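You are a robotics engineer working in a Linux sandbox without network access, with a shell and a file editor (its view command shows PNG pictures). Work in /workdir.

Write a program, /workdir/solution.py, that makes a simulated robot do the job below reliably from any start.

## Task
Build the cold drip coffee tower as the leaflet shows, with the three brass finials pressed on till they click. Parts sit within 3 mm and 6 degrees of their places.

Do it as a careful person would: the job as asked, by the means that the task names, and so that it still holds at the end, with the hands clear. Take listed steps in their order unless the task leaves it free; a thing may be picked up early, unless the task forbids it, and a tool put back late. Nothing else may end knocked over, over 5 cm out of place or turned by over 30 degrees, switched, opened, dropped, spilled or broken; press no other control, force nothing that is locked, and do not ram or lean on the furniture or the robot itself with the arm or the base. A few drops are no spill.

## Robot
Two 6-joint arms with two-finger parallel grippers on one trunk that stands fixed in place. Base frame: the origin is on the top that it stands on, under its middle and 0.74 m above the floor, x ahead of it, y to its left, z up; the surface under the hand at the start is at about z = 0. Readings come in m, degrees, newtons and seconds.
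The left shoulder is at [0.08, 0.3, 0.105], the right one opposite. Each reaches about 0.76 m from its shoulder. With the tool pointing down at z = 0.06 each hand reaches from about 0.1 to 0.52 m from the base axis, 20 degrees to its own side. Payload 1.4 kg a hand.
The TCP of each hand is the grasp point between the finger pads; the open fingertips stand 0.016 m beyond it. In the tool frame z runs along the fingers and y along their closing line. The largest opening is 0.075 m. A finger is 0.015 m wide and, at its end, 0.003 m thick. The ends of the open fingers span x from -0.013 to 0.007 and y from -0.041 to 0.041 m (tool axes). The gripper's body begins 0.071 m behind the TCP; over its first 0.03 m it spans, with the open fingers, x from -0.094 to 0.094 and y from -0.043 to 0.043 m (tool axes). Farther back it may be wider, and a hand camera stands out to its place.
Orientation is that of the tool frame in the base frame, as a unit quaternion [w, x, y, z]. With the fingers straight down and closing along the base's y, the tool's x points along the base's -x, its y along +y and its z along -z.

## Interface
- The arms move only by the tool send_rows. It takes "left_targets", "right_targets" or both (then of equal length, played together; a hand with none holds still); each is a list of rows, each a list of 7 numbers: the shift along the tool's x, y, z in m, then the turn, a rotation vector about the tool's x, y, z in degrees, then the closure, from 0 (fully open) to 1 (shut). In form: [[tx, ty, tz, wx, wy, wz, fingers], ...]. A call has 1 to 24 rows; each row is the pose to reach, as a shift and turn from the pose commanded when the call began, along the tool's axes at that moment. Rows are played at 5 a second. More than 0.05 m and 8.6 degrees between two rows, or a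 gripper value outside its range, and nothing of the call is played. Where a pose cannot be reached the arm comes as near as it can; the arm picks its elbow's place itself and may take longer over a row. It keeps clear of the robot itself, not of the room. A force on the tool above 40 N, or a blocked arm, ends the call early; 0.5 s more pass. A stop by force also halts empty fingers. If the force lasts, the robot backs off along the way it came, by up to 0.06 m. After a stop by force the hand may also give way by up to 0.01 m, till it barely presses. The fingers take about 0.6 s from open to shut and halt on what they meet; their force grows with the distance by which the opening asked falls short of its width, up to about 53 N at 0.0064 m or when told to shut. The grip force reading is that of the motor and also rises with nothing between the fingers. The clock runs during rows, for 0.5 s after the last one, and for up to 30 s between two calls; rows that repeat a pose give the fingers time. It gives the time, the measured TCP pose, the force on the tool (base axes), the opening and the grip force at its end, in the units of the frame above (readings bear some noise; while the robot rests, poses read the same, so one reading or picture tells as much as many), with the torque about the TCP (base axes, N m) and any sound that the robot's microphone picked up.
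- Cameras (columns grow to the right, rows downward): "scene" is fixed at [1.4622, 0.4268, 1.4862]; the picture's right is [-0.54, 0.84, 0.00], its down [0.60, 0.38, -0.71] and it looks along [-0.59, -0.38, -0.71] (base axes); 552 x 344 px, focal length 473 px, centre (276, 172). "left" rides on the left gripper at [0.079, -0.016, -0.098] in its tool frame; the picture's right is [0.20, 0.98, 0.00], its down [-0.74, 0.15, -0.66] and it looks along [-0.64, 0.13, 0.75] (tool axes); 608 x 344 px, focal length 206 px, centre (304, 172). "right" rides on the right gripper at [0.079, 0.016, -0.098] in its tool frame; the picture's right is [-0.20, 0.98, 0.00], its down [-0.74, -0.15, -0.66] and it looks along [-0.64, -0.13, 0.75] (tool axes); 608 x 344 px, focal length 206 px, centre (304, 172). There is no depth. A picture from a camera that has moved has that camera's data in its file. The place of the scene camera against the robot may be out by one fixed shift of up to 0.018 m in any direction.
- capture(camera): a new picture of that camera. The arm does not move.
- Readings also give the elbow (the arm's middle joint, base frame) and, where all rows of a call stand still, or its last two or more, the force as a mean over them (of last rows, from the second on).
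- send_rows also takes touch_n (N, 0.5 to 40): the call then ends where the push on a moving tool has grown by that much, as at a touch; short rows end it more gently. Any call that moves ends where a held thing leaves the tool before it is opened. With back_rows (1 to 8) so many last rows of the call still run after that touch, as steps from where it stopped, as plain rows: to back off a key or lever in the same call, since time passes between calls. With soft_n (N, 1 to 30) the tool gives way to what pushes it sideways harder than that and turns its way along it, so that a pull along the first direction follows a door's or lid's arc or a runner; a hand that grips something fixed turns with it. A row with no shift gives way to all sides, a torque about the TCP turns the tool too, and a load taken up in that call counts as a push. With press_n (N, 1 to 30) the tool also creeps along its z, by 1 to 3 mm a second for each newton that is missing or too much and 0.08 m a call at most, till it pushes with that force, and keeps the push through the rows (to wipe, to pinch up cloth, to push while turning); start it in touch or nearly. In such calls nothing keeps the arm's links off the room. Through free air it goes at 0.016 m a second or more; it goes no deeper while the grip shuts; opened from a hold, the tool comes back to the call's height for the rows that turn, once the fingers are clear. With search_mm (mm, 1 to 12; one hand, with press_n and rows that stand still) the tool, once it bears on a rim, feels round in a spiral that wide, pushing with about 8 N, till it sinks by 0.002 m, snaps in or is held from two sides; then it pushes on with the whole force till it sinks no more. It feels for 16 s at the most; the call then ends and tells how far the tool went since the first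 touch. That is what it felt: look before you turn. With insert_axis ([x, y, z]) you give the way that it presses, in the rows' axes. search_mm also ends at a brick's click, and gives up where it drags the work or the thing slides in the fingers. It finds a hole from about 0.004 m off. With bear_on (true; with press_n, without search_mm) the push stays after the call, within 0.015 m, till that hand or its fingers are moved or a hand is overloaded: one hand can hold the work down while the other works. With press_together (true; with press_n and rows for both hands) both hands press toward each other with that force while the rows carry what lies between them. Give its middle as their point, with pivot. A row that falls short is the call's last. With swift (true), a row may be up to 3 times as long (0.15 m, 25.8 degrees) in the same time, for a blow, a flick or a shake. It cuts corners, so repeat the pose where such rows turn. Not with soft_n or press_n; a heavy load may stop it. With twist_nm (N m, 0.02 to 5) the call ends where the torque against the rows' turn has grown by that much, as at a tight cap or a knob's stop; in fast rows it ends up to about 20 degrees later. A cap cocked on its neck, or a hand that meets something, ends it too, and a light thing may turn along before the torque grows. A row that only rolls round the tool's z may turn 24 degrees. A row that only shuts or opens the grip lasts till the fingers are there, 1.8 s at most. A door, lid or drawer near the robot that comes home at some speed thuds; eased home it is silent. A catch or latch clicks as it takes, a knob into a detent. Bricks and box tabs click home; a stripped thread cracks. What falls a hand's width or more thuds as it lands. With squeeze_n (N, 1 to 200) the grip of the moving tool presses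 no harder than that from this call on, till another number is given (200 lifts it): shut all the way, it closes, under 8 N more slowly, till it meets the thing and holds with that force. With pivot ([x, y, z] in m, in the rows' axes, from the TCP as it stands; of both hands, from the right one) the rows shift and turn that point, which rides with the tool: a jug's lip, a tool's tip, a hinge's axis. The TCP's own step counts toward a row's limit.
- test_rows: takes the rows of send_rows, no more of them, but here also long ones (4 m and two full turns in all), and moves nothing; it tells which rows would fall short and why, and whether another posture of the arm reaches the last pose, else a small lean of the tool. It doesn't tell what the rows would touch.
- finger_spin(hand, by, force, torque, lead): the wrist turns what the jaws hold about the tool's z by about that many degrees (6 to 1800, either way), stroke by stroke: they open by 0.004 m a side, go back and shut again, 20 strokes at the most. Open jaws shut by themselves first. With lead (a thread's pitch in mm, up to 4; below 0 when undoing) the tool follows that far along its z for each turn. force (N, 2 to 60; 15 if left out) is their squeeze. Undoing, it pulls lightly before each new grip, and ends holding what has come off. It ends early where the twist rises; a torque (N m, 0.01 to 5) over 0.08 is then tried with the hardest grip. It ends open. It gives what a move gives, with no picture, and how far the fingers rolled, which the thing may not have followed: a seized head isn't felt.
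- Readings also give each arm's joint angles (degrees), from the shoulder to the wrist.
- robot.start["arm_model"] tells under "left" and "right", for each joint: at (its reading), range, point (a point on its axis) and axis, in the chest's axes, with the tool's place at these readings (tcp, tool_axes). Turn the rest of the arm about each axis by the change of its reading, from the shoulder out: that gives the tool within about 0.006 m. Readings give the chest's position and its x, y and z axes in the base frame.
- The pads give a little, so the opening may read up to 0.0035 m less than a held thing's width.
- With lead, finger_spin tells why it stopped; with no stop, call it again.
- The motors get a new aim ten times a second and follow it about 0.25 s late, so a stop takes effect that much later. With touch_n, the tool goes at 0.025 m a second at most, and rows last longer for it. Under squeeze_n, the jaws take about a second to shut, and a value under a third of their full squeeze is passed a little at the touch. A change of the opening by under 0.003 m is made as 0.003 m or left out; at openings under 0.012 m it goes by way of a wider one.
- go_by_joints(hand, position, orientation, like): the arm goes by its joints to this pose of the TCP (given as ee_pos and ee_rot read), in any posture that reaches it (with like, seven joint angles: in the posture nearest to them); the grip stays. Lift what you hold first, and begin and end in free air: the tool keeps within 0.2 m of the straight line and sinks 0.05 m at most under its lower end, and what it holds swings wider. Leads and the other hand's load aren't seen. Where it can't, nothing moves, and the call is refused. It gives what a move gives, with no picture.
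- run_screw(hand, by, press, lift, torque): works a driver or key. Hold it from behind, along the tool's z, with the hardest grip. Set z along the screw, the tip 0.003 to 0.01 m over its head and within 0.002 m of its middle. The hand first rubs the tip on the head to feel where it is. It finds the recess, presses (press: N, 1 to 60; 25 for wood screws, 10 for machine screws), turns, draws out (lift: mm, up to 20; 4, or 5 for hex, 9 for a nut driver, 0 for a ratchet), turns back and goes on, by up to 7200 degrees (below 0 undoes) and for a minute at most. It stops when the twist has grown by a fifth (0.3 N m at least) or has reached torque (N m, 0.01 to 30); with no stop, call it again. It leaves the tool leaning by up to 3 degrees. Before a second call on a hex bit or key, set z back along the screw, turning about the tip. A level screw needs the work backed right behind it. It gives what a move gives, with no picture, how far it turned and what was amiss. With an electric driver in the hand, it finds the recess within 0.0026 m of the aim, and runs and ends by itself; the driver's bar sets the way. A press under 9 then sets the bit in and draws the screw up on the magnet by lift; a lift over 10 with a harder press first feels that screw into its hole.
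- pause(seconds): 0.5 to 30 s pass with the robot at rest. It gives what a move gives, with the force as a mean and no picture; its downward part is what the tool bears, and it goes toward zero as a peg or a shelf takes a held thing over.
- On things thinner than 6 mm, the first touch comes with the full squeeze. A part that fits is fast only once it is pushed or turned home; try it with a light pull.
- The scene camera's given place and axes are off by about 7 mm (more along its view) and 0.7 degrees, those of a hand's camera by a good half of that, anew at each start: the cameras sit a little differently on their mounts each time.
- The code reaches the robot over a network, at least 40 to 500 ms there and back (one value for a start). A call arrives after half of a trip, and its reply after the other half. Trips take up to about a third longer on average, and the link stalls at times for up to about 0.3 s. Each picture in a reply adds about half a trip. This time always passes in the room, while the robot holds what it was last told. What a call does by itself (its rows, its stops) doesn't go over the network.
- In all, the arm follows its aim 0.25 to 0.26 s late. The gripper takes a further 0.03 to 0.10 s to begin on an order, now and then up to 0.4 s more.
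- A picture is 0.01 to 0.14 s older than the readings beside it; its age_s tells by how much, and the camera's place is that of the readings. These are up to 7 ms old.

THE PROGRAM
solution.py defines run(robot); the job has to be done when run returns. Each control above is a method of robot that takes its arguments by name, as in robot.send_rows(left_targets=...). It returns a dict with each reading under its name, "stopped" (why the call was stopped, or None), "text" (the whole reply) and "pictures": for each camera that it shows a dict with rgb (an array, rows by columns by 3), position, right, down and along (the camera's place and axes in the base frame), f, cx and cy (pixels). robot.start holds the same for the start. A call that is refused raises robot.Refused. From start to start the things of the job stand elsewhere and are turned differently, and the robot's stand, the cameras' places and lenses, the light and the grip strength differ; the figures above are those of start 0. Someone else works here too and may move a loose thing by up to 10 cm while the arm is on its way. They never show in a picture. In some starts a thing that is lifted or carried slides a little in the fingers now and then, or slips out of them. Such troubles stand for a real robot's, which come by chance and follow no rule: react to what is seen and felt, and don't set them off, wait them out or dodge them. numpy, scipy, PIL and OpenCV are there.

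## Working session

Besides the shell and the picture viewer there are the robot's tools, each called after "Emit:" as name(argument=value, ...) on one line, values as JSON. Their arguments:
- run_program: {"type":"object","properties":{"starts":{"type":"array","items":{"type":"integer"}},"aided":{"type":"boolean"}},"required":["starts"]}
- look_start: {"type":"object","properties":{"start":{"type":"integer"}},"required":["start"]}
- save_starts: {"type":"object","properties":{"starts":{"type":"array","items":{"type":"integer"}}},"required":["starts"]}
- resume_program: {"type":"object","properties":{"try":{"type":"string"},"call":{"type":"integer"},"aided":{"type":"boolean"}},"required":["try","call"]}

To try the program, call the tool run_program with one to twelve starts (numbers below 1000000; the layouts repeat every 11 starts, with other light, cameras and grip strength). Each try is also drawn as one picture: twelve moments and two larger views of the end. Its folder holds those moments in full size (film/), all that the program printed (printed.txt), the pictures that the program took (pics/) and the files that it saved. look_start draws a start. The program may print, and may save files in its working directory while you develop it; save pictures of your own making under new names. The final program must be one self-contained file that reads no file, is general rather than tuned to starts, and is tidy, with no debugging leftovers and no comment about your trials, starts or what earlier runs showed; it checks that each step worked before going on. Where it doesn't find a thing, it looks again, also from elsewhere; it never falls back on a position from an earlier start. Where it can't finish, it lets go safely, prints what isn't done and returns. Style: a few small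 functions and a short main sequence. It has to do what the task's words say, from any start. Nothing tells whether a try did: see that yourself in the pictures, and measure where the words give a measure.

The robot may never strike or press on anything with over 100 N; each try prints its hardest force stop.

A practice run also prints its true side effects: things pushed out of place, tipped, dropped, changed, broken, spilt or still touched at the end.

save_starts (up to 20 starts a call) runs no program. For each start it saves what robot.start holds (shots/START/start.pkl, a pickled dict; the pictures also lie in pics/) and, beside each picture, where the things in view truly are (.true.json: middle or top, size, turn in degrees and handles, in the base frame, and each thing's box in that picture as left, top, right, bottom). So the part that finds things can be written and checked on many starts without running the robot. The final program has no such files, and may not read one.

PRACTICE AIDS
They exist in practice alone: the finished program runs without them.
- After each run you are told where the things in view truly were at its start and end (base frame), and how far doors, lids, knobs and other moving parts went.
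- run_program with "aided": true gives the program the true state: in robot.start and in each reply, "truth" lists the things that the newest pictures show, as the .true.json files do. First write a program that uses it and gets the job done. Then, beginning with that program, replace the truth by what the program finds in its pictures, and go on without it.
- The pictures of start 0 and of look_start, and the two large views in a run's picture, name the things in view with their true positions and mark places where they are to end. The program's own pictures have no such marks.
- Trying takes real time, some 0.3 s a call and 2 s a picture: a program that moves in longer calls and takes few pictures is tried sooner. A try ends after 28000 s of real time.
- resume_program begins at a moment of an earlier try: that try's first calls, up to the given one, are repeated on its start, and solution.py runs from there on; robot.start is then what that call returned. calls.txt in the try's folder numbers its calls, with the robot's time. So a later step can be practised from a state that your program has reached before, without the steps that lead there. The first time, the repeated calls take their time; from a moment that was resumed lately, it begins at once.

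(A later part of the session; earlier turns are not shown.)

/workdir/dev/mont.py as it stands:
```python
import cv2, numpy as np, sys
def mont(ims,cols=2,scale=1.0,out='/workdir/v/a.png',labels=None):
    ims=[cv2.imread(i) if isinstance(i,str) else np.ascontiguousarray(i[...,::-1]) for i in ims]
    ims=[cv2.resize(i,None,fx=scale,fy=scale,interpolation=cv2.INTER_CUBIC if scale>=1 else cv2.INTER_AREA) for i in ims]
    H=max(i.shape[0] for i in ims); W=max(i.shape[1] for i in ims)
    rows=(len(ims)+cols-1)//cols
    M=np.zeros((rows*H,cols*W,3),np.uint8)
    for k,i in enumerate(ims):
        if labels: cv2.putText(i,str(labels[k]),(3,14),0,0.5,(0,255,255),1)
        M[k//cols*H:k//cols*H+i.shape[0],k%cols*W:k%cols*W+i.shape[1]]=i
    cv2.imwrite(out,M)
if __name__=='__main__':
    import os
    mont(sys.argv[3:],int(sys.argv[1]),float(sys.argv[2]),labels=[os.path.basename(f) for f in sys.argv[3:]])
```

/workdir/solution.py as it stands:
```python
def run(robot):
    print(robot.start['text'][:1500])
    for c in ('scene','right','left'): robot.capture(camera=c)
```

```bash
cd /workdir; cat src/p3*; cat dev/s2.py
```

```text
# ---------------------------------------------------------------- what is believed

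class Belief:
    """Mean and covariance of everything that is estimated. As a parent of things it stands for the room."""

    def __init__(self, size=250):
        self.mean, self.cov, self.used = np.zeros(size), np.zeros((size, size)), 0
        self.pose, self.jacobian = np.eye(4), np.zeros((6, size))

    def claim(self, sigma):
        slot = slice(self.used, self.used + len(sigma))
        self.used = slot.stop
        self.forget(slot, sigma)
        return slot

    def forget(self, slot, sigma, keep=0.0):
        """Keeps a share of the entries' values and lets them relax toward the given spread."""
        keep = keep + np.zeros(len(sigma))
        self.mean[slot] *= keep
        self.cov[slot] *= keep[:, None]
        self.cov[:, slot] *= keep
        self.loosen(slot, sigma * np.sqrt(1 - keep ** 2))

    def loosen(self, slot, sigma):
        self.cov[slot, slot] += np.diag(np.square(sigma))

    @contextlib.contextmanager
    def trial(self):
        """What is learnt within is dropped afterwards."""
        mean, cov = self.mean.copy(), self.cov.copy()
        yield
        self.mean, self.cov = mean, cov

    def measure(self, effect, miss, sigma):
        gain = self.cov @ effect.T @ inv(effect @ self.cov @ effect.T + np.eye(len(miss)) * sigma ** 2)
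        self.mean, self.cov = self.mean + gain @ miss, self.cov - gain @ effect @ self.cov


class Thing:
    """A rigid thing that rides on its parent, off by an estimated twist. It has no parent until it is found."""

    def __init__(self, belief, kind, stocked=None):
        self.belief, self.kind, self.shape = belief, kind, SHAPES.get(kind)
        self.slot, self.parent, self.built = belief.claim(np.zeros(6)), None, None
        self.hints = []  # poses that it has had before it was taken or lost
        self.stocked = stocked  # its place in the rack, if it has one

    def put(self, parent, pose, sigma, pivot=None):
        """Starts the estimate afresh. The spread is taken about the pivot, an upright frame by default."""
        pivot = shift(*pose[:3, 3]) if pivot is None else pivot
        self.parent, self.pivot, self.rest = parent, inv(parent.pose) @ pivot, inv(pivot) @ pose
        self.belief.forget(self.slot, sigma)

    def loosen(self, sigma):
        self.belief.loosen(self.slot, sigma)

    def loosen_along(self, step):
        step = np.r_[step @ (self.parent.pose @ self.pivot)[:3, :3], 0, 0, 0]
        self.belief.cov[self.slot, self.slot] += np.outer(step, step)

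    def lose(self):
        self.hints, self.parent = [self.pose] + self.hints[-1:], None

    @property
    def root(self):
        return self.parent.root if isinstance(self.parent, Thing) else self

    @property
    def known(self):
        return self.root.parent is not None

    @property
    def anchor(self):
        return self.parent.pose @ self.pivot @ from_twist(self.belief.mean[self.slot])

    @property
    def pose(self):
        """Where it is or, while it is lost, where it was last."""
        return self.anchor @ self.rest if self.parent else self.hints[0]

    @property
    def middle(self):
        return carry(self.pose, self.shape.middle[None])[0]

    @property
    def jacobian(self):
        """The thing's twist about the origin for a change in each entry of the belief."""
        jacobian, axes = self.parent.jacobian.copy(), self.parent.pose @ self.pivot
        axes[:3, 3] = self.anchor[:3, 3]
        jacobian[:, self.slot] = adjoint(axes)
        return jacobian


class Mast:
    """The bearer of the fixed camera."""
    RANGE = 3.0

    def __init__(self, belief, picture):
        self.camera, self.lens, self.table_colour = Thing(belief, 'camera'), belief.claim([0.009, 1.0, 1.0]), None
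        pose = np.r_[np.transpose([picture[key] for key in ('right', 'down', 'along', 'position')]), [[0, 0, 0, 1]]]
        self.camera.put(belief, pose, spread(11, 11, 0.5, 0.5))


class Arm:
    """An arm whose tool is truly off its readings: as if each joint had a fixed error, a sag and some play,
    and the stand were shifted so as to make up for these in the starting posture."""
    RANGE = 0.45  # up to here its camera is trusted in a search
    OFFSET = np.array([0, 0, 0.5, 2.5, 0, 0])
    FIXED = np.r_[0.5, 0.8, 1.0, 2.8, 0.8, 1.6,  0, 0.1, 0.2, 0.5, 1.0, 0.1,  0, 0.3, 0, 0.1, 0.5, 0.3]
    PLAY = np.array([0.35, 0.3, 0.25, 0.3, 0.45, 0.45])
    MOUNT = shift(0.079, 0.016, -0.098) @ turn('z', 101.54) @ turn('x', -41.03)

    def __init__(self, belief, hand, reply):
        self.belief, self.hand, self.joints, self.cached = belief, hand, None, (None, None)
        self.errors = belief.claim(np.r_[self.FIXED, self.PLAY])
        self.stand = belief.claim(spread(20, 12, 0.6, 0))
        self.lens = belief.claim([0.009, 1.0, 1.0])
        self.camera, self.fingers = Thing(belief, 'camera'), Thing(belief, 'fingers')
        self.read(reply)
        belief.measure((adjoint(shift(*-self.pose[:3, 3])) @ self.jacobian)[:3],
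                       (forward(hand, self.joints)[6] - self.pose)[:3, 3], 0.002)
        self.camera.put(self, self.pose @ MIRROR[hand] @ self.MOUNT @ np.diag([MIRROR[hand][1, 1], 1, 1, 1]),
                        spread(3.5, 3.5, 0.4, 0.4))
        self.fingers.put(self, self.pose, np.zeros(6))
        self.command, self.closure, self.way = self.joints, 0.0, np.zeros(6)
        self.table_colour, self.load = None, None

    def read(self, reply):
        joints = np.array(reply[self.hand + '_joint angles'])[[0, 1, 3, 4, 5, 6]]
        if self.joints is not None:
            travel = abs(joints - self.joints)
            self.belief.forget(slice(self.errors.stop - 6, self.errors.stop), self.PLAY,
                               np.exp(-travel / 8 - 0.06 * (travel.max() > 0.15)))
        self.joints, self.opening = joints, reply[self.hand + '_opening']
        self.reply = reply  # DEV
        self.terms, self.fingers.shape = self.error_terms(joints), jaws(round(self.opening, 4))

    def loosen(self, times):
        self.belief.loosen(self.errors, times * 0.1 * np.r_[self.FIXED, self.PLAY])
        self.belief.loosen(self.stand, times * spread(1, 0.6, 0.06, 0.03))

    def error_terms(self, joints):
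        load = gravity_torques(self.hand, joints)
        return np.hstack([np.diag(term) for term in (np.ones(6), load, np.tanh(load / 0.1), np.ones(6))])

    def reading_for(self, joints):
        """What the joints will read when they truly stand at these angles."""
        terms = self.error_terms(joints - self.true_joints + self.joints)
        terms[:, -6:] *= np.exp(-abs(joints - self.true_joints) / 8)
        return joints - self.OFFSET - terms @ self.belief.mean[self.errors]

    @property
    def true_joints(self):
        return self.joints + self.OFFSET + self.terms @ self.belief.mean[self.errors]

    @property
    def base(self):
        return shift(0.005, 0, -0.002) @ turn('y', -0.6) @ from_twist(self.belief.mean[self.stand])

    def frames(self, joints):
        base = self.base
        return [base @ frame for frame in forward(self.hand, joints)]

    def reach(self, tool):
        """True joint angles for a tool frame or a stack of them; NaN where there are none."""
        return inverse(self.hand, inv(self.base) @ tool)

    def headroom(self, joints):
        """How many degrees each joint of true postures keeps from its limits, both as read and as it really stands."""
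        readings, real = joints - self.true_joints + self.joints, self.physical(joints)
        room = [readings - LIMITS[0], LIMITS[1] - readings, real - LIMITS[0] + 2, LIMITS[1] + 2 - real]
        return np.nan_to_num(np.min(room, axis=0), nan=-90)

    def relieved(self, tools, pivots):
        """Tool frames, tipped up about pivot frames as far as the arm's reach or the wrist's limit demands."""
        for _ in range(5):
            joints = self.reach(tools)
            pitch = joints[..., 3]
            excess = np.maximum(2.5 - self.headroom(joints)[..., 3], 0) * (pitch > 0) + 5 * np.isnan(pitch)
            about = shift(*np.moveaxis(pivots[..., :3, 3], -1, 0)) @ turn('z', joints[..., 0] * MIRROR[self.hand][1, 1])
            tools = about @ turn('y', -0.55 * excess) @ inv(about) @ tools
        return tools

    @property
    def links(self):
        key = np.r_[self.true_joints, self.belief.mean[self.stand]].tobytes()
        if key != self.cached[0]:
            self.cached = key, self.frames(self.true_joints)
        return self.cached[1]

    @property
    def pose(self):
        return self.links[-1]

    @property
    def jacobian(self):
        jacobian = self.belief.jacobian.copy()
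        jacobian[:, self.errors] = np.radians(joint_twists(self.hand, self.links)) @ self.terms
        jacobian[:, self.stand] = np.eye(6)
        return jacobian

    def physical(self, joints):
        """The angles that the links really take, on the unshifted stand, to bring the tool where it is believed."""
        real = inverse(self.hand, self.frames(joints)[6])
        return np.where((abs(real - joints) < 45).all(-1, keepdims=True), real, joints)

    def bodies(self, real, carried=()):
        """Shapes and frames of the links at their real angles, and of things that ride on the tool."""
        frames = forward(self.hand, real)
        return ([(shape, frames[number] @ MIRROR[self.hand]) for number, shape in LINKS]
                + [(shape, frames[6] @ grip) for shape, grip in carried])

    def camera_at(self, tools):
        return tools @ inv(self.pose) @ self.camera.pose


_run,_send=run,send
class _Enough(Exception): pass
def dev_step(scene,i,step):
    snapshot(scene,f"step{i:02d}_{DEV['n']}"); DEV['step']=step.name
    if i>=LAST: raise _Enough()
    say('STEP',step.name)
def send(scene,arm,commands):
    rows=DROPS.get(DEV.get('step'))
    if rows and arm.load and len(commands)>=12:
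        del DROPS[DEV['step']]; say('FORCED DROP'); part=arm.load
        _send(scene,arm,commands[:rows]); part.lose(); arm.load=None
        set_jaws(scene,arm,arm.opening+0.008); set_jaws(scene,arm,0); raise Trouble('forced drop')
    return _send(scene,arm,commands)
def run(robot):
    global DROPS
    if isinstance(DROPS,list): DROPS=dict(DROPS[int(robot.start['pictures']['left']['rgb'].sum())%len(DROPS)]); print('drops',list(DROPS))
    robot=_Proxy(robot)
    try:
        if RESUME:
            import base64,zlib; scene=_restore(_pickle.loads(zlib.decompress(base64.b64decode(RESUME))),robot); DEV['n']=CALL0
            print('undone',assemble(scene))
            for arm in scene.arms.values(): park(scene,arm)
        else: _run(robot)
    except _Enough: print('enough')
    except Exception as e: say(_tb.format_exc()); print('CRASH',repr(e)[:200])
    finally: robot.capture(camera='scene'); finish()
```

```bash
cd /workdir; cat runs/048_start100/printed.txt; ls runs | tail -8; grep -n "is not where it was" runs/0[2-5]*/printed.txt | awk -F: '{print $1,$3,$4}' | sort | uniq -c | sort -k2 | tail -60
```

```text
finial 3: the part has slipped out of the fingers
globe: stopped in row 17 (right hand): the arm was blocked; the commanded pose is now the measured one
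needle: out of reach
needle: the lid is not where it was
needle: the lid is not where it was
needle: the lid is not where it was
needle: the lid is not where it was
needle: the lid is not where it was
needle: out of reach
needle: the needle is not in its place
Not done: needle
048_start95
048_start96
048_start97
048_start98
048_start99
049_start100
050_start100
051_start100
      1 runs/024_start23/printed.txt needle  the lid is not where it was
      2 runs/024_start23/printed.txt needle  the needle is not where it was
      1 runs/024_start23/printed.txt pale post 2  the pale post is not where it was
      1 runs/024_start26/printed.txt needle  the needle is not where it was
      1 runs/024_start27/printed.txt finial 2  the finial is not where it was
      6 runs/024_start27/printed.txt finial 3  the shelf is not where it was
      1 runs/024_start28/printed.txt funnel  the funnel is not where it was
      1 runs/025_start23/printed.txt drip dish  the base is not where it was
      1 runs/025_start27/printed.txt drip dish  the base is not where it was
      8 runs/025_start27/printed.txt needle  the lid is not where it was
      1 runs/025_start29/printed.txt drip dish  the drip dish is not where it was
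      1 runs/025_start31/printed.txt upper shelf  the shelf is not where it was
      1 runs/028_start34/printed.txt drip dish  the base is not where it was
      1 runs/028_start35/printed.txt globe  the globe is not where it was
      1 runs/028_start37/printed.txt drip dish  the drip dish is not where it was
      1 runs/029_start37/printed.txt drip dish  the base is not where it was
      1 runs/029_start42/printed.txt finial 1  the shelf is not where it was
      1 runs/030_start47/printed.txt lower shelf  the shelf is not where it was
      1 runs/030_start47/printed.txt upper shelf  the shelf is not where it was
      1 runs/030_start48/printed.txt drip dish  the drip dish is not where it was
      1 runs/030_start49/printed.txt lower shelf  the shelf is not where it was
      1 runs/030_start50/printed.txt finial 3  the finial is not where it was
      4 runs/030_start52/printed.txt globe  the globe is not where it was
      1 runs/031_start47/printed.txt carafe  the carafe is not where it was
      6 runs/031_start50/printed.txt needle  the lid is not where it was
      1 runs/031_start52/printed.txt filter  the filter is not where it was
      1 runs/035_start53/printed.txt carafe  the carafe is not where it was
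      1 runs/035_start56/printed.txt finial 3  the finial is not where it was
      1 runs/036_start67/printed.txt drip dish  the base is not where it was
      1 runs/036_start69/printed.txt drip dish  the base is not where it was
      1 runs/040_start81/printed.txt drip dish  the base is not where it was
      1 runs/040_start83/printed.txt funnel  the funnel is not where it was
      1 runs/040_start83/printed.txt globe  the globe is not where it was
      1 runs/040_start84/printed.txt spreader  the spreader is not where it was
      1 runs/043_start63/printed.txt finial 2  the finial is not where it was
      2 runs/044_start63/printed.txt needle  the needle is not where it was
      1 runs/045_start90/printed.txt carafe  the carafe is not where it was
      1 runs/045_start90/printed.txt upper shelf  the shelf is not where it was
      5 runs/048_start100/printed.txt needle  the lid is not where it was
      1 runs/048_start93/printed.txt finial 3  the finial is not where it was
      1 runs/048_start97/printed.txt coffee cylinder  the coffee cylinder is not where it was
```

```bash
cd /workdir; cat src/p4*; sed -n 1,80p src/p5*
```

```text
# ---------------------------------------------------------------- seeing

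# Mean and spread of log(red / green), log(blue / green) and log(brightness), each against the table's.
COLOURS = {
    'faint': ((0, 0, 0), (0.04, 0.04, 0.35)),
    'walnut': ((0.38, -0.32, -0.3), (0.07, 0.09, 0.45)),
    'oak': ((0.33, -0.47, -0.25), (0.06, 0.09, 0.45)),
    'ebony': ((0.23, -0.21, -1.25), (0.1, 0.13, 0.4)),
    'brass': ((0.38, -1.05, -0.6), (0.13, 0.33, 0.65)),
    'red': ((0.9, -0.15, -0.5), (0.25, 0.15, 0.5)),
    'white': ((0.12, -0.15, 0.25), (0.05, 0.06, 0.3)),
    'paper': ((0.135, -0.155, 0.45), (0.025, 0.025, 0.13)),
    'steel': ((0.10, -0.08, 0.0), (0.05, 0.06, 0.6)),
    'black': ((0.09, -0.06, -1.0), (0.07, 0.07, 0.55)),
    'rubber': ((0.04, 0.02, -1.4), (0.08, 0.08, 0.45)),
    'hand': ((0.11, -0.09, -1.1), (0.08, 0.08, 0.5)),
    'glass': ((-0.05, -0.07, -0.1), (0.06, 0.07, 0.35)),
}
MATERIALS = list(COLOURS)
SHADES, SHADE_SPREADS = np.array(list(COLOURS.values())).transpose(1, 0, 2)
GLASS, FAINT, BRASS, STEEL = map(MATERIALS.index, ('glass', 'faint', 'brass', 'steel'))


def sample(image, pixels):
    """Interpolated values of an image at any array of (column, row) places."""
    flat = pixels.reshape(-1, 2).astype(np.float32)
    grid = np.pad(flat, ((0, -len(flat) % 512 + 512), (0, 0))).reshape(-1, 512, 2)
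    values = cv2.remap(image, grid, None, cv2.INTER_LINEAR, borderMode=cv2.BORDER_REPLICATE)
    return values.reshape(-1, 3)[:len(flat)].reshape(pixels.shape[:-1] + (3,))


def likeness(colour, material):
    return 1 / (1 + (np.square((colour - SHADES[material]) / SHADE_SPREADS[material]) @ np.full(3, 1 / 6)) ** 2)


def tint(colour):
    """Grows with each layer of glass in front of a colour; about 0 for the bare table."""
    return 0.21 - np.hypot(colour[..., 0] + 0.12, colour[..., 1] + 0.17)


def support(inner, outer, material):
    """From 0 to 1, how well two colours pass for a material's edge and whatever lies beyond it."""
    step = np.square(inner - outer) @ np.array([0.06, 0.06, 0.15]) ** -2
    step = np.where(material == GLASS, np.square(np.maximum(tint(inner) - tint(outer), 0) / 0.02), step)
    facet = (material == BRASS) * np.clip((-0.55 - outer[..., 1]) / 0.2, 0, 1)  # brass on both sides
    return step / (1 + step) * np.where(material == GLASS, 1, likeness(inner, material)) * (1 - facet)


class View:
    """A picture from a hand's camera. It holds while the arms stand, or are recalled, as they were then."""

    def __init__(self, scene, arm, picture):
        self.scene, self.arm, self.belief, self.picture = scene, arm, scene.belief, picture
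        self.rgb = cv2.GaussianBlur(picture['rgb'].astype(np.float32), (0, 0), 0.7)
        self.reply, self.size = scene.reply, np.array(self.rgb.shape[1::-1])
        if arm.table_colour is None:
            arm.table_colour = self.table_colour()
        logs = np.log((self.rgb + 8) / (arm.table_colour + 8)).astype(np.float32)
        self.colour = np.dstack([logs[..., 0] - logs[..., 1], logs[..., 2] - logs[..., 1], logs.mean(-1)])

    def recall(self):
        self.scene.stand_as(self.reply)
        return self

    def table_colour(self):
        pixels, depth = self.project(np.mgrid[0.1:0.5:0.01, -0.6:0.4:0.01, 0:1].reshape(3, -1).T)
        rgb = sample(self.rgb, pixels[self.within(pixels, depth)])
        return np.median(rgb[(rgb[:, 2] > 1.08 * rgb[:, 0]) & (rgb[:, 2] > 70)], axis=0)

    @property
    def lens(self):
        zoom, *off = self.belief.mean[self.arm.lens]
        return self.picture['f'] * (1 + zoom), np.array([self.picture['cx'], self.picture['cy']]) - 0.5 + off

    def project(self, points):
        focal, centre = self.lens
        local = carry(inv(self.arm.camera.pose), points)
        return centre + focal * local[..., :2] / np.maximum(local[..., 2:], 1e-3), local[..., 2]

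    def within(self, pixels, depth, border=4):
        inside = abs(pixels - (self.size - 1) / 2) < (self.size - 1) / 2 - border
        return (depth > 0.02) & inside[..., 0] & inside[..., 1]

    def hits(self, pixels, solids):
        """For each piece that some pixel's ray meets: its owner, the piece and the distances."""
        (focal, centre), camera = self.lens, self.arm.camera.pose
        rays = unit(np.c_[(pixels - centre) / focal, np.ones(len(pixels))])
        for owner, shape, pose in solids:
            seen_from = inv(pose) @ camera
            eye, local = seen_from[:3, 3], rays @ seen_from[:3, :3].T
            if (local @ (shape.middle - eye)).max() ** 2 > norm(shape.middle - eye) ** 2 - shape.radius ** 2:
                for piece in shape.pieces:
                    yield owner, piece, piece.entry(eye, local)

    def contour(self, thing, spacing=3.5):
        """Points on the thing's visible outline: place, pixel, outward normal, material, room inside."""
        pose, camera, focal = thing.pose, self.arm.camera.pose, self.lens[0]
        eye, found = (inv(pose) @ camera)[:3, 3], []
        for number, part in enumerate(thing.shape.pieces + thing.shape.rims):
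            start, end, inside = part.outline(eye)
            lengths = focal * norm(unit(start - eye) - unit(end - eye), axis=1)
            places = np.arange(spacing / 2, lengths.sum(), spacing)
            edge = np.searchsorted(lengths.cumsum(), places)
            points = end[edge] + (start - end)[edge] * ((lengths.cumsum()[edge] - places) / lengths[edge])[:, None]
            normals = np.cross(start - eye, end - eye)[edge]
            normals *= np.sign((normals * (eye - inside[edge])).sum(1, keepdims=True))
            found.append(np.c_[points, normals, np.tile([MATERIALS.index(part.material), part.thickness, number],
                                                        (len(edge), 1))])
        found = np.concatenate(found)
        points = carry(pose, found[:, :3])
        pixels, depth = self.project(points)
        normals = unit((found[:, 3:6] @ pose[:3, :3].T @ camera[:3, :3])[:, :2])
        material, room = found[:, 6].astype(int), found[:, 7] * focal / np.maximum(depth, 0.02) / 2
        keep = self.within(pixels, depth) & (material != FAINT)
        if keep.any():
            keep[keep] = self.unhidden(thing, found[keep, 8], material[keep], pixels[keep], normals[keep],
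                                       norm(points[keep] - camera[:3, 3], axis=1))
        return points[keep], pixels[keep], normals[keep], material[keep], room[keep]

    def unhidden(self, thing, number, material, pixels, normals, distance):
        """Leaves out what is covered, and edges that have their own material beyond them."""
        probes = np.concatenate([pixels + step * normals for step in (0, -3, 3)])
        keep, on_rim = np.ones(len(pixels), bool), number >= len(thing.shape.pieces)
        for owner, piece, depth in self.hits(probes, self.scene.solids()):
            at, inside, beyond = depth.reshape(3, -1)
            own = owner is thing and number == thing.shape.pieces.index(piece)
            blends = (material == MATERIALS.index(piece.material)) & ~on_rim & np.isfinite(beyond)
            covers = (at < distance - 0.0007) | (np.minimum(inside, beyond) < distance - 0.012)
            keep &= own | ~(blends | covers & (piece.material != 'glass' or (material == GLASS) & (owner is not thing)))
        return keep

    def unknowns(self, thing):
        """Independent ways, one standard deviation each, in which the belief may be wrong about this sight."""
        relative = adjoint(inv(thing.anchor)) @ (thing.jacobian - self.arm.camera.jacobian)
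        effect = np.r_[relative * np.r_[1, 1, 1, 0.1, 0.1, 0.1][:, None],
                       np.eye(len(self.belief.mean))[self.arm.lens] * MM]
        variance, axes = np.linalg.eigh(effect @ self.belief.cov @ effect.T)
        keep = variance > 1e-13
        return self.belief.cov @ effect.T @ axes[:, keep] / np.sqrt(variance[keep])

    def motion(self, thing, points, ways):
        """How far each point's pixel moves for each of the ways."""
        camera, focal = self.arm.camera.pose, self.lens[0]
        twists = adjoint(inv(camera)) @ (thing.jacobian - self.arm.camera.jacobian) @ ways
        local = carry(inv(camera), points)
        speed = twists[:3] + np.cross(twists[3:].T, local[:, None]).transpose(0, 2, 1)
        slope, lens = (local[:, :2] / local[:, 2:])[..., None], ways[self.arm.lens]
        return focal * ((speed[:, :2] - slope * speed[:, 2:]) / local[:, 2:, None] + slope * lens[0]) + lens[1:]

    def backing(self, pixels, normals, material, room, reach):
        inner = sample(self.colour, pixels - np.clip(room, 0.5, reach)[:, None] * normals)
        return support(inner, sample(self.colour, pixels + reach * normals), material)

    def rough_fit(self, thing, ways):
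        """Searches the ways by random trials of shrinking spread for the best backed outline."""
        points, pixels, normals, material, room = self.contour(thing)
        pick = RANDOM.permutation(len(points))[:110]
        motion = self.motion(thing, points[pick], ways)
        variance, axes = np.linalg.eigh(np.einsum('nik,nil->kl', motion, motion) / len(pick))
        scale, axes = np.sqrt(variance[variance > 0.4]), axes[:, variance > 0.4]
        if not len(scale):
            return np.zeros(ways.shape[1])
        count = int(np.clip(60 * np.prod(1 + scale / 2), 150, 5000))
        trials = RANDOM.normal(size=(count, len(scale))) * RANDOM.uniform(0.5, 1.7, (count, 1))
        for reach in [np.clip(scale.max() * share, 2, 6) for share in (0.5, 0.35, 0.2)] + [2, 1.5]:
            moved = pixels[pick] + (motion @ axes @ trials.T).transpose(2, 0, 1)
            backing = self.backing(moved, normals[pick], material[pick], room[pick], reach).mean(1)
            best = trials[np.argsort(np.square(trials).sum(1) / 2 - backing * min(len(points), 150) * 0.7)[:25]]
            jitter = RANDOM.normal(size=(300, len(scale))) * np.minimum(reach * 0.35 / scale, 0.5)
            trials = np.r_[best, np.tile(best, (12, 1)) + jitter]
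        return axes @ best[0]

    def edges(self, pixels, normals, material, room, reach):
        """Offset of the likeliest edge along each normal, to a fraction of a pixel, and its backing."""
        steps = np.arange(-reach, reach + 0.01, 0.5)
        line = pixels + steps[:, None, None] * normals
        backing = self.backing(line, normals, material, room, 2)
        contrast = (sample(self.rgb, line - np.clip(room, 0.5, 2)[:, None] * normals)
                    - sample(self.rgb, line + 2 * normals))
        slope = ((sample(self.rgb, line - normals / 2) - sample(self.rgb, line + normals / 2)) * unit(contrast)).sum(-1)
        best = (backing * np.sqrt(np.maximum(slope, 0)) * np.exp(-0.3 * (steps[:, None] / reach) ** 2)).argmax(0)
        each, near = np.arange(len(best)), np.arange(-1.5, 1.51, 0.25)
        line = pixels + (steps[best] + near[:, None])[..., None] * normals
        slope = ((sample(self.rgb, line - normals / 2) - sample(self.rgb, line + normals / 2))
                 * contrast[best, each]).sum(-1)
        slope = np.maximum(slope - 0.5 * slope.max(0), 0) + 1e-9
        return steps[best] + near @ slope / slope.sum(0), backing[best, each]

    def fit(self, thing, need=0.45):
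        """Fits the thing's outline and returns the share of it that was found, or NaN if it is out of sight.

        A far-fetched fit counts for less. The belief takes the result only if the share is as high as needed.
        """
        if len(self.contour(thing)[0]) < 5:
            return np.nan
        belief, prior, ways = self.belief, self.belief.mean.copy(), self.unknowns(thing)
        state, share = np.r_[self.rough_fit(thing, ways), 0], 0.0
        for reach, width in ((3, 1.2), (2, 0.7), (1.5, 0.5)):
            belief.mean = prior + ways @ state[:-1]
            points, pixels, normals, material, room = self.contour(thing)
            if len(points) < 4:
                share = 0.0
                break
            offset, backing = self.edges(pixels, normals, material, room, reach)
            rows = np.c_[np.einsum('ni,nik->nk', normals, self.motion(thing, points, ways)), np.full(len(points), 0.25)]
            wanted = offset + rows[:, :-1] @ state[:-1]
            for _ in range(4):
                miss = wanted - rows @ state
                weight = backing ** 2 / (1 + (miss / width) ** 2) / (0.35 ** 2 * (1 + len(points) / 30))
                certainty = np.eye(len(state)) + rows.T @ (rows * weight[:, None])
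                state = np.linalg.solve(certainty, rows.T @ (weight * wanted))
            found = (abs(wanted - rows @ state) < 0.8) & (backing > 0.35)
            share = np.average(found, weights=1 - 0.7 * (material == STEEL)) * min(len(found) / 10, 1)
            share /= max(state[:-1] @ state[:-1] / 22, 1)
        belief.mean = prior
        if share >= need:
            belief.mean = prior + ways @ state[:-1]
            belief.cov -= ways @ (np.eye(len(state)) - inv(certainty))[:-1, :-1] @ ways.T
        return share


# ---------------------------------------------------------------- planning

KEEP_OUT = 0.032  # the arms refuse to come closer than this to the robot's other parts
LEVER = np.array([7, 7, 6, 4, 3, 2]) * MM  # about how far a degree of each joint moves the hand
# What stands on the table, in groups that are sought together; and what stands in the rack, and where.
INVENTORY = [['base', 'shelf', 'shelf'], ['rack', 'leaflet'], ['drip dish', 'funnel', 'filter', 'spreader', 'lid'],
             ['carafe', 'coffee cylinder', 'globe']]
STOCK = [(kind, shift(x, y, z))
         for kind, y, z in (('dark post', 0, 0.022), ('pale post', 0.05, 0.008), ('finial', -0.05, 0.022))
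         for x in (-0.026, 0.024, 0.074)] + [('needle', shift(-0.074, 0, 0.004))]


class Scene:
    def __init__(self, robot):
        self.robot, self.reply, self.belief, self.site = robot, robot.start, Belief(), None
        self.ground = []  # places that are known to be on the table
        self.clicks = self.knocks = self.failures = 0
        self.arms = {hand: Arm(self.belief, hand, robot.start) for hand in MIRROR}
        self.worker = self.arms['right']  # the left arm works only to fetch what this one cannot get at
        self.mast = Mast(self.belief, robot.start['pictures']['scene'])
        self.safe_height = 0.27  # above all that may stand where it is not believed to
        self.things = [Thing(self.belief, kind) for kinds in INVENTORY for kind in kinds]
        rack, = self.every('rack')
        rack.put(self.belief, np.eye(4), np.zeros(6))
        for kind, offset in STOCK:
            self.things.append(Thing(self.belief, kind, offset))
            self.things[-1].put(rack, offset, spread(1.5, 1, 1, 0))
        rack.parent = None

    def stand_as(self, reply):
        for arm in self.arms.values():
            arm.read(reply)

    def every(self, *kinds):
        return [thing for thing in self.things if thing.kind in kinds]

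    def gap(self, thing, poses):
        """How far a thing would keep from all others in a pose, or in each of a stack of them."""
        return np.min([other.shape.distance(carry(inv(other.pose) @ poses, thing.shape.dots)).min(-1)
                       for other in self.things if other.known and other is not thing], axis=0)

    def solids(self):
        """Owner, shape and pose of all that is known to stand in the room."""
        solids = [(thing, thing.shape, thing.pose) for thing in self.things if thing.known]
        for arm in self.arms.values():
            solids += [(arm, shape, pose) for shape, pose in arm.bodies(arm.physical(arm.true_joints))]
            solids += [(arm, STAND, MIRROR[arm.hand]), (arm.fingers, arm.fingers.shape, arm.pose)]
        return solids + [(None, POLE, np.eye(4))]


class Space:
    """The room as one arm meets it. What its tool carries may come as close as it likes to the things touched.

    What rides on a lost thing is avoided where it was last. After repeated failures the ease is scattered,
    so that another way gets its turn.
    """

    def __init__(self, scene, arm, touched=(), carried=None, expected=()):
        held = [(thing.shape, inv(arm.pose) @ thing.pose) for thing in (arm.fingers, arm.load) if thing]
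        astray = [thing for thing in scene.things if not thing.known and thing.parent and thing.root.hints]
        self.arm, self.carried, self.safe_height = arm, carried or held, 0.2 if astray else scene.safe_height
        solids = [solid for solid in scene.solids() if solid[0] not in (arm, arm.fingers, arm.load or arm)]
        solids += [(thing, thing.shape, thing.pose) for thing in astray]
        solids += [(None, shape, pose) for shape, pose in expected]
        self.owners, self.touched, self.scatter = [solid[0] for solid in solids], touched, 0.4 * (scene.failures > 1)
        self.obstacles = [(shape, inv(pose)) for _, shape, pose in solids]
        self.balls = np.array([[*carry(pose, shape.middle[None])[0], shape.radius] for _, shape, pose in solids])
        self.robot = np.array([owner not in scene.things for owner in self.owners])
        self.untouched = np.array([owner not in touched for owner in self.owners])

    def nearest(self, shape, pose, gap, which, more=()):
        """Lowers the gap, for a stack of poses of a shape, to its distance from some of the obstacles."""
        middle = carry(pose, shape.middle[None])
        near = (norm(middle - self.balls[:, :3], axis=2) < self.balls[:, 3] + shape.radius + gap[:, None]).any(0)
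        for solid, into in [*itertools.compress(self.obstacles, near & which), *more]:
            close = solid.box_distance(carry(into, middle)[:, 0]) < shape.radius + np.maximum(gap, 0)
            if close.any():
                dots = carry((into @ pose)[close], shape.dots)
                gap[close] = np.minimum(gap[close], solid.distance(dots, np.maximum(gap[close, None], 1e-6)).min(1))
        return gap
```

```bash
cd /workdir; sed -n 1,154p src/p1*; sed -n 80,214p src/p5*
```

```text
"""Builds the cold drip coffee tower with the right hand while the left hand's camera looks on.

The parts are known by their shapes. Their outlines are fitted to the hand cameras' pictures, and one
Kalman filter keeps the places of all parts together with the errors of the arms and cameras.
Lengths are in metres and angles in degrees unless a name or comment says otherwise.
"""
import collections
import contextlib
import functools
import itertools

import cv2
import numpy as np
from numpy.linalg import inv, norm
from scipy.spatial import ConvexHull
from scipy.spatial.transform import Rotation

MM = 0.001
RANDOM = np.random.default_rng(0)


class Trouble(Exception):
    """A step did not work."""


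class Unreachable(Trouble):
    """The arm cannot get there, and has not moved."""


# ---------------------------------------------------------------- frames

def shift(x=0.0, y=0.0, z=0.0):
    """Shifted frame, or a stack of them."""
    frame = np.zeros(np.shape(x + y + z) + (4, 4)) + np.eye(4)
    frame[..., 0, 3], frame[..., 1, 3], frame[..., 2, 3] = x, y, z
    return frame


def turn(axis, angle):
    """Frame, or stack of frames, turned about 'x', 'y' or 'z'."""
    i, j = {'x': (1, 2), 'y': (2, 0), 'z': (0, 1)}[axis]
    frame = np.zeros(np.shape(angle) + (4, 4)) + np.eye(4)
    frame[..., i, i] = frame[..., j, j] = np.cos(np.radians(angle))
    frame[..., j, i] = np.sin(np.radians(angle))
    frame[..., i, j] = -frame[..., j, i]
    return frame


def from_twist(twist):
    """Frame of a shift and a rotation vector in radians."""
    frame = shift(*twist[:3])
    frame[:3, :3] = cv2.Rodrigues(np.array(twist[3:], float))[0]
    return frame


def to_twist(frame):
    return np.r_[frame[:3, 3], Rotation.from_matrix(frame[:3, :3]).as_rotvec()]


def adjoint(frame):
    """Takes a small twist about a frame to the same twist about the origin."""
    matrix = np.kron(np.eye(2), frame[:3, :3])
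    matrix[:3, 3:] = np.cross(frame[:3, 3], frame[:3, :3].T).T
    return matrix


def carry(frame, points):
    return points @ np.swapaxes(frame[..., :3, :3], -1, -2) + frame[..., None, :3, 3]


def unit(vectors):
    return vectors / (norm(vectors, axis=-1, keepdims=True) + 1e-12)


def lean(frame):
    """Angle between a frame's z axis and the vertical."""
    return np.degrees(np.arccos(np.clip(frame[2, 2], -1, 1)))


def apart(frame, goal):
    """One length for how far a frame is shifted and turned from another."""
    off = inv(goal) @ frame
    return max(norm(off[:3, 3] * [1, 1, 0.7]), 0.04 * norm(to_twist(off)[3:]))


def spread(across, up, tilt, spin):
    """Standard deviations of a twist, from millimetres and degrees."""
    return np.r_[across * MM, across * MM, up * MM, np.radians([tilt, tilt, spin])]


def pointing(heading, tilt):
    """Tool tilted from straight down toward a heading, jaws level and the camera on the low side."""
    return turn('z', heading) @ turn('y', 180 - tilt)


# ---------------------------------------------------------------- kinematics

JOINTS = [('z', shift(0.06, -0.3, 0.105)), ('y', shift(x=0.02)), ('y', shift(z=0.264)),
          ('y', shift(-0.06, 0, 0.245)), ('x', shift(z=0.074)), ('y', shift())]
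SHOULDER = JOINTS[0][1][:2, 3]
FLANGE = turn('x', -90) @ shift(0.044, 0, 0.1664)
LIMITS = np.array([[-148, -88, 2, -88, 12, -118], [173, 118, 175, 88, 168, 118]])
STIFFNESS = np.radians([80, 80, 80, 10, 10, 10])  # N m per degree
MIRROR = {'right': np.eye(4), 'left': np.diag([1.0, -1, 1, 1])}


def forward(hand, joints):
    """Frames of the six links and of the tool, for one posture or a stack of them."""
    frames = [np.eye(4)]
    for (axis, offset), angle in zip(JOINTS, np.moveaxis(joints, -1, 0)):
        frames.append(frames[-1] @ offset @ turn(axis, angle))
    return [MIRROR[hand] @ frame @ MIRROR[hand] for frame in frames[1:] + [frames[-1] @ FLANGE]]


def inverse(hand, tool):
    """Elbow-up joint angles for a tool frame or a stack of them; NaN where there are none."""
    wrist = inv(JOINTS[0][1]) @ MIRROR[hand] @ tool @ MIRROR[hand] @ inv(FLANGE)
    heading = np.degrees(np.arctan2(wrist[..., 1, 3], wrist[..., 0, 3]))
    wrist = turn('z', -heading) @ wrist
    pitch = (np.arctan2(wrist[..., 0, 1], wrist[..., 2, 1]) + np.pi / 2) % (2 * np.pi) - np.pi / 2
    out = wrist[..., 0, 3] - 0.02 - 0.074 * np.sin(pitch)
    up = wrist[..., 2, 3] - 0.074 * np.cos(pitch)
    upper, fore = 0.264, np.hypot(0.06, 0.245)
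    cosine = (out ** 2 + up ** 2 - upper ** 2 - fore ** 2) / (2 * upper * fore)
    bend = np.arccos(np.where(abs(cosine) < 0.98, cosine, np.nan))
    shoulder = np.arctan2(out, up) - np.arctan2(fore * np.sin(bend), upper + fore * np.cos(bend))
    elbow = bend + np.arctan2(0.06, 0.245)
    return np.degrees(np.stack([np.radians(heading), shoulder, elbow, pitch - shoulder - elbow,
                                np.arccos(np.clip(wrist[..., 1, 1], -1, 1)),
                                np.arctan2(wrist[..., 1, 0], -wrist[..., 1, 2])], -1))


def overhang(joints):
    """How far the wrist stands out from the shoulder's axis."""
    upper, fore, wrist = np.radians(np.moveaxis(np.cumsum(joints[..., 1:4], axis=-1), -1, 0))
    return 0.02 + 0.264 * np.sin(upper) + 0.245 * np.sin(fore) - 0.06 * np.cos(fore) + 0.074 * np.sin(wrist)


def joint_twists(hand, frames):
    """The twist about the origin that one radian of each joint gives the tool, as columns."""
    axes = np.array([frame[:3, 'xyz'.index(axis)] * (1 if axis == 'y' else MIRROR[hand][1, 1])
                     for (axis, _), frame in zip(JOINTS, frames)])
    return np.c_[np.cross([frame[:3, 3] for frame in frames[:6]], axes), axes].T


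def gravity_torques(hand, joints):
    frames = forward(hand, joints)
    twists, at = joint_twists(hand, frames), [frame[:3, 3] for frame in frames]
    masses = [(2, 1.4, (at[1] + at[2]) / 2), (3, 1.0, (at[2] + at[3]) / 2), (4, 0.85, at[4]),
              (6, 0.8, (frames[6] @ [-0.04, 0, -0.1, 1])[:3])]
    return sum((np.arange(6) < moved_by) * (np.array([0, 0, -1, -y, x, 0]) @ twists) * 9.81 * mass
               for moved_by, mass, (x, y, _) in masses)


        return gap

    def gaps(self, joints):
        """For a stack of postures: the gap to the nearest thing (0.03 at most), and that to the table.

        The wrist also keeps away from the shoulder's axis, where the arm would swing round.
        """
        arm, real = self.arm, self.arm.physical(joints)
        bodies = arm.bodies(real, self.carried)
        gap = np.minimum(np.minimum(overhang(real), overhang(joints)) - 0.025, 0.03)
        for shape, pose in arm.bodies(real - arm.true_joints + arm.joints, self.carried):
            gap = self.nearest(shape, pose, gap + KEEP_OUT, self.robot) - KEEP_OUT
        own = [(STAND, MIRROR[arm.hand]), (bodies[0][0], inv(bodies[0][1]))]
        for number, (shape, pose) in enumerate(bodies):
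            avoided = ~self.robot & (self.untouched | (number < len(LINKS)))
            gap = self.nearest(shape, pose, gap, avoided, own * (number > 1))
        return gap, np.min([carry(pose, shape.corners)[..., 2].min(1) for shape, pose in bodies[1:]], axis=0)

    def ease(self, tools):
        """How easily rows of tool frames are reached: 1 or more is ample, below 0 is impossible."""
        joints = self.arm.reach(tools)
        ease = np.fmin(self.arm.headroom(joints).min(-1) / 2.5, (overhang(joints) - 0.02) / 0.06).min(1)
        if (ease > 0).any():
            gap, height = self.gaps(joints[ease > 0].reshape(-1, 6))
            least = np.minimum(gap, np.where(height > 0.001, np.inf, height - 0.001)).reshape(-1, tools.shape[1]).min(1)
            ease[ease > 0] = np.minimum(ease[ease > 0], least / 0.015)
        return (np.minimum(ease, 1) + 0.1 * np.minimum(ease, 2)) * RANDOM.uniform(1 - self.scatter, 1, len(ease))

    def open_view(self, eye, target, spare, unless=()):
        """Whether nothing but the things named stands between the eye and what lies within spare of the target."""
        line = np.linspace(eye, target + unit(eye - target) * spare, 40)
        near = (norm(line[:, None] - self.balls[:, :3], axis=2) < self.balls[:, 3]).any(0)
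        near &= [owner not in unless for owner in self.owners]
        return all(solid.distance(carry(into, line)).min() > 0.004
                   for solid, into in itertools.compress(self.obstacles, near))


def off_centre(cameras, target):
    """How far a point lies from the part of the picture that the fingers leave free; 1 is that part's border."""
    right, down, ahead = np.einsum('ni,nij->jn', unit(target - cameras[:, :3, 3]), cameras[:, :3, :3])
    return np.hypot(right / 0.75, (down + 0.33) / 0.28) + 9 * (ahead < 0)


def between(start, end, step):
    return np.linspace(start, end, 2 + int(norm((end - start) * LEVER) / step))


def route(space, start, goal):
    """Postures to pass through, well clear of things and, away from the ends, above all loose parts."""
    ends = np.array([start, goal])
    (end_gaps, end_heights), end_places = space.gaps(ends), space.arm.frames(ends)[6][:, :2, 3]

    def free_part(line):
        gap, height = space.gaps(line)
        away = norm((line[:, None] - ends) * LEVER, axis=2)
        aside = norm(space.arm.frames(line)[6][:, None, :2, 3] - end_places, axis=2)
        free = ((gap > np.minimum(0.027 * care, (end_gaps + 0.2 * care * away).min(1) - 0.001))
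                & (height > np.minimum(space.safe_height, (end_heights + 0.7 * care * aside).min(1) - 0.003)))
        return line[:len(line) if free.all() else free.argmin()]

    def passable(first, last):
        line = between(first, last, 0.015)
        return len(free_part(line[1::4])) == len(line[1::4]) and len(free_part(line)) == len(line)

    for care in (1, 0.6, 0.3):
        path = [start, goal] if passable(start, goal) else grow_trees(free_part, ends)
        if path:
            break
    else:
        raise Unreachable('no free way for the arm')
    for _ in range(40 * (len(path) > 2)):
        first, last = np.sort(RANDOM.choice(len(path) - 1, 2, replace=len(path) < 3))
        cut = [path[i] + (path[i + 1] - path[i]) * np.clip(RANDOM.uniform(-0.4, 1.4), 0, 1) for i in (first, last)]
        if first < last and passable(*cut):
            path = path[:first + 1] + cut + path[last + 1:]
            path = path[:1] + [joints for before, joints in zip(path, path[1:]) if norm(joints - before) > 1e-6]
    return path


def grow_trees(free_part, ends):
    """Grows a random tree from each end until the two meet; each node is the path that leads to it."""
    low = np.maximum(ends.min(0) - [35, 50, 60, 40, 25, 25], LIMITS[0] + 8)
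    high = np.minimum(ends.max(0) + [35, 15, 25, 30, 25, 25], LIMITS[1] - 5)
    trees = [[[ends[0]]], [[ends[1]]]]
    for attempt in range(250):
        aim = RANDOM.uniform(low, high)
        for side, length in ((attempt % 2, 12), (1 - attempt % 2, None)):
            nearest = min(trees[side], key=lambda path: norm((path[-1] - aim) * LEVER))
            line = between(nearest[-1], aim, 0.015)[1:]
            reached = free_part(line[:length])
            if not len(reached):
                break
            trees[side].append(nearest + [reached[-1]])
            if length is None and len(reached) == len(line):
                return trees[0][-1] + trees[1][-1][-2::-1]
            aim = reached[-1]
    return None


def viewpoint(space, target, distance, slope, across=None, spare=0.05, unless=()):
    """A posture from which the camera sees the target from about that far and at about that slope.

    The line of sight is square to the direction across, if one is given.
    """
    arm, found = space.arm, []
    low, high = np.array([[-120, -70, 25, -70, 28, -105], [150 if arm.hand == 'right' else 105, 70, 155, 84, 152, 105]])

    def seeing(joints):
        tools = arm.frames(joints)[6]
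        cameras = arm.camera_at(tools)
        sight, astray = target - cameras[:, :3, 3], off_centre(cameras, target)
        cost = (2 * abs(np.log(norm(sight, axis=1) / distance)) + astray ** 2
                + abs(np.degrees(np.arcsin(-unit(sight)[:, 2])) - slope) / 25
                + 0.6 * norm((joints - arm.true_joints) * LEVER, axis=1))
        if across is not None:
            cost += 1.5 * (unit(sight[:, :2]) @ unit(across[:2])) ** 2
        usable = (astray < 0.9) & (np.minimum(tools[:, 2, 3], cameras[:, 2, 3] - 0.02) > space.safe_height)
        order = np.argsort(cost)
        order = order[usable[order]]
        for first in range(0, min(len(order), 900), 60):
            some = order[first:first + 60]
            gap, height = space.gaps(joints[some])
            for index in some[(gap >= 0.025) & (height > space.safe_height) & (arm.headroom(joints[some]).min(1) > 1)]:
                if space.open_view(cameras[index, :3, 3], target, spare, unless):
                    yield joints[index]

    for scatter in (None, 14, 9, 5):
        trials = (RANDOM.choice(found, 4000) + RANDOM.normal(0, scatter, (4000, 6)) if found
                  else RANDOM.uniform(low, high, (30000, 6)))
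        found = list(itertools.islice(seeing(np.clip([*found, *trials], low, high)), 12))
    if not found:
        raise Unreachable('no place to look from')
    return found[0]
```

```bash
cd /workdir; for r in 025_start27 031_start50 024_start23; do echo == $r; grep -n -A14 "STEP needle" runs/$r/say.txt | cut -c1-220 | head -24; done; cat dev/show.py
```

```text
== 025_start27
268:[724 1188s 950r] STEP needle
269-[726 1196s 953r] choose needle [80.      1.185   0.6412] [ 0.0318 -0.6506  0.0052] 2
270-[730 1204s 956r] pick [0.65  nan] [-0.8  1.2 40.3  8.5  0.1 -2.8]
271-[733 1207s 957r] pick [0.86  nan] [-1.9 -0.7 15.2 -3.9 14.8  9.2]
272-[738 1212s 958r] closed 0.0188 [ 0.6 -0.4 -0.9 -3.6 -0.9 -2.9]
273-[740 1214s 960r] lifted 0.0188 [0.69] [ 1.1  0.3  0.5 -0.6  0.2  2.2]
274-[746 1230s 969r] hover [ nan 0.83 0.22 0.43] [ -4.3 -11.5 116.2] 0.8 sd [4.9 2.8 1.5] lag [ 0.3  0.1 -0.8 -0.3 -0.2 -0. ]
275-[746 1230s 969r] TROUBLE needle the lid is not where it was 
276-[747 1236s 980r] TEXT heard: pop, pop, pop
277-[753 1245s 1009r] TEXT heard: thud, thud, thud, thud
278-[755 1248s 1016r] TEXT heard: thud, thud, thud, thud
279-[756 1248s 1018r] find base:0.40@0.342,-0.272,0.000 L0 base:0.35@0.343,-0.274,-0.001 L2* base:0.34@0.326,-0.270,0.000 L0 base:0.25@0.324,-0.272,-0.002 L4* base:0.22@0.363,-0.095,0.000 L0 base:0.22@0.291,-0.251,0.000 
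280-[786 1316s 1064r] find base:0.83@0.336,-0.270,0.000 L0 base:0.77@0.345,-0.271,0.000 L0 base:0.70@0.346,-0.271,-0.000 L1* base:0.62@0.336,-0.270,0.002 L4* base:0.39@0.230,-0.008,0.000 L0 base:0.33@0.234,-0.020,-0.005 
281-[793 1342s 1076r] hover [ nan 0.2  0.05 0.32] [  0.4  -2.5 119.1] 0.6 sd [7.9 6.4 4.3] lag [-0.3  0.2 -0.6 -0.4 -0.6  0.2]
282-[793 1342s 1076r] TROUBLE needle the lid is not where it was 
== 031_start50
256:[685 1185s 717r] STEP needle
257-[686 1192s 719r] choose needle [80.      1.1826  0.6412] [ 0.1256 -0.6593  0.0037] 2
258-[690 1202s 722r] pick [ nan 0.69] [ -2.2  -0.5  37.1   2.6  27.8 -11.5]
259-[692 1204s 723r] pick [ nan 0.73] [-0.5 -0.1 13.7  3.9  0.1  1.2]
260-[696 1209s 725r] closed 0.0189 [ 0.3  0.5  0.1  3.3  1.1 -2.9]
261-[697 1212s 727r] STOPPED stopped in row 10 (right hand): the held thing left the tool; the commanded pose is now the measured one
262-[697 1212s 727r] TROUBLE needle the part has slipped out of the fingers 
263-[710 1234s 741r] find need:0.83@0.128,-0.659,0.004 L2 need:0.76@0.122,-0.663,0.003 L5* need:0.62@0.108,-0.679,0.022 L20* need:0.48@0.102,-0.609,0.024 L86 need:0.40@0.049,-0.696,-0.001 L89* need:0.38@0.102,-0.608,0.01
264-[711 1240s 742r] choose needle [80.      1.1821  0.6413] [ 0.1287 -0.6592  0.0037] 2
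265-[715 1248s 746r] pick [0.7 0.7] [-3.6 -1.6 36.3  0.3 23.4 -2.3]
266-[717 1250s 747r] pick [0.8 0.8] [ 0.3  3.1 15.1  8.7 -2.2 -1.2]
267-[723 1257s 749r] closed 0.0186 [ 1.3 -0.8  0.5 -0.2 -5.4 -1.9]
268-[725 1260s 751r] lifted 0.0186 0.88 [ 1.3  0.1 -0.  -1.2  8.4  1.2]
269-[726 1267s 758r] TEXT heard: thud, thud
270-[730 1275s 774r] hover [ nan 0.66 0.   0.46] [ -8.  -19.3  93.5] 12.4 sd [2.5 3.7 2.3] lag [ 0.1 -0.7 -1.2 -5.   0.1 -0. ]
== 024_start23
268:[756 1223s 972r] STEP needle
269-[758 1232s 975r] choose needle [80.      1.1894  0.4783] [ 0.1065 -0.6877  0.0042] 2
270-[762 1241s 979r] pick [0.24 0.  ] [-0.2 -1.8 34.4  0.4  5.6  5.2]
271-[762 1241s 979r] TROUBLE needle the needle is not where it was
272-[774 1262s 991r] find rack:0.97@0.178,-0.673,0.000 L0 rack:0.96@0.178,-0.673,0.000 L0 rack:0.86@0.178,-0.674,0.002 L0* rack:0.86@0.178,-0.674,0.002 L0* rack:0.22@0.165,-0.631,0.000 L0 rack:0.21@0.245,-0.675,0.001 L20
273-[775 1267s 993r] choose needle [80.      1.1879  0.4809] [ 0.1049 -0.686   0.0042] 2
274-[779 1275s 996r] pick [0.42 0.  ] [ 11.   -3.6  33.  -10.5 -39.2  -7. ]
275-[779 1275s 996r] TROUBLE needle the needle is not where it was
276-[792 1296s 1009r] find rack:0.93@0.177,-0.674,0.000 L0 rack:0.93@0.176,-0.674,0.000 L0 rack:0.93@0.176,-0.675,0.000 L0 rack:0.86@0.179,-0.674,0.003 L1* rack:0.86@0.178,-0.674,0.003 L1* rack:0.86@0.178,-0.675,0.003 L1
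277-[793 1301s 1011r] choose needle [80.      1.1888  0.4766] [ 0.1028 -0.6876  0.0042] 2
278-[797 1309s 1014r] pick [0.43 0.  ] [  9.5  -2.3  35.2  -0.5 -36.5  -7.7]
279-[799 1310s 1015r] pick [0.64 0.  ] [-15.1 -16.3  12.4   1.1 -13.5  23.6]
280-[803 1316s 1016r] closed 0.0187 [-2.6 -0.1 -1.2 -1.7  4.1  8. ]
281-[804 1318s 1018r] STOPPED stopped in row 9 (right hand): the arm was blocked; the commanded pose is now the measured one
282-[804 1318s 1018r] TROUBLE needle stopped in row 9 (right hand): the arm was blocked; the commanded pose is now the measured one
import sys,glob,os
sys.path.insert(0,'/workdir/dev')
from mont import mont
run=glob.glob('/workdir/runs/'+sys.argv[1])[0]; cols=int(sys.argv[2]); sc=float(sys.argv[3])
files=[f for f in sorted(glob.glob(run+'/pics/*.png'),key=lambda f:int(os.path.basename(f).split('_')[0])) if not os.path.basename(f).startswith('000')]
caps=[int(l.split()[0]) for l in open(run+'/calls.txt') if 'capture' in l]
c0=int((__import__("re").search(r"^CALL0=(\d+)",open(run+"/solution.py").read(),8) or [0,0])[1]); caps=[c for c in caps if c>c0]; d=dict(zip(caps,files[-len(caps):] if c0 else files)); want=[]
for a in sys.argv[4:]:
    if '-' in a: lo,hi=map(int,a.split('-')); want+=[c for c in caps if lo<=c<=hi]
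    else: want.append(min(caps,key=lambda c:abs(c-int(a))))
mont([d[c] for c in want],cols,sc,labels=want)
```

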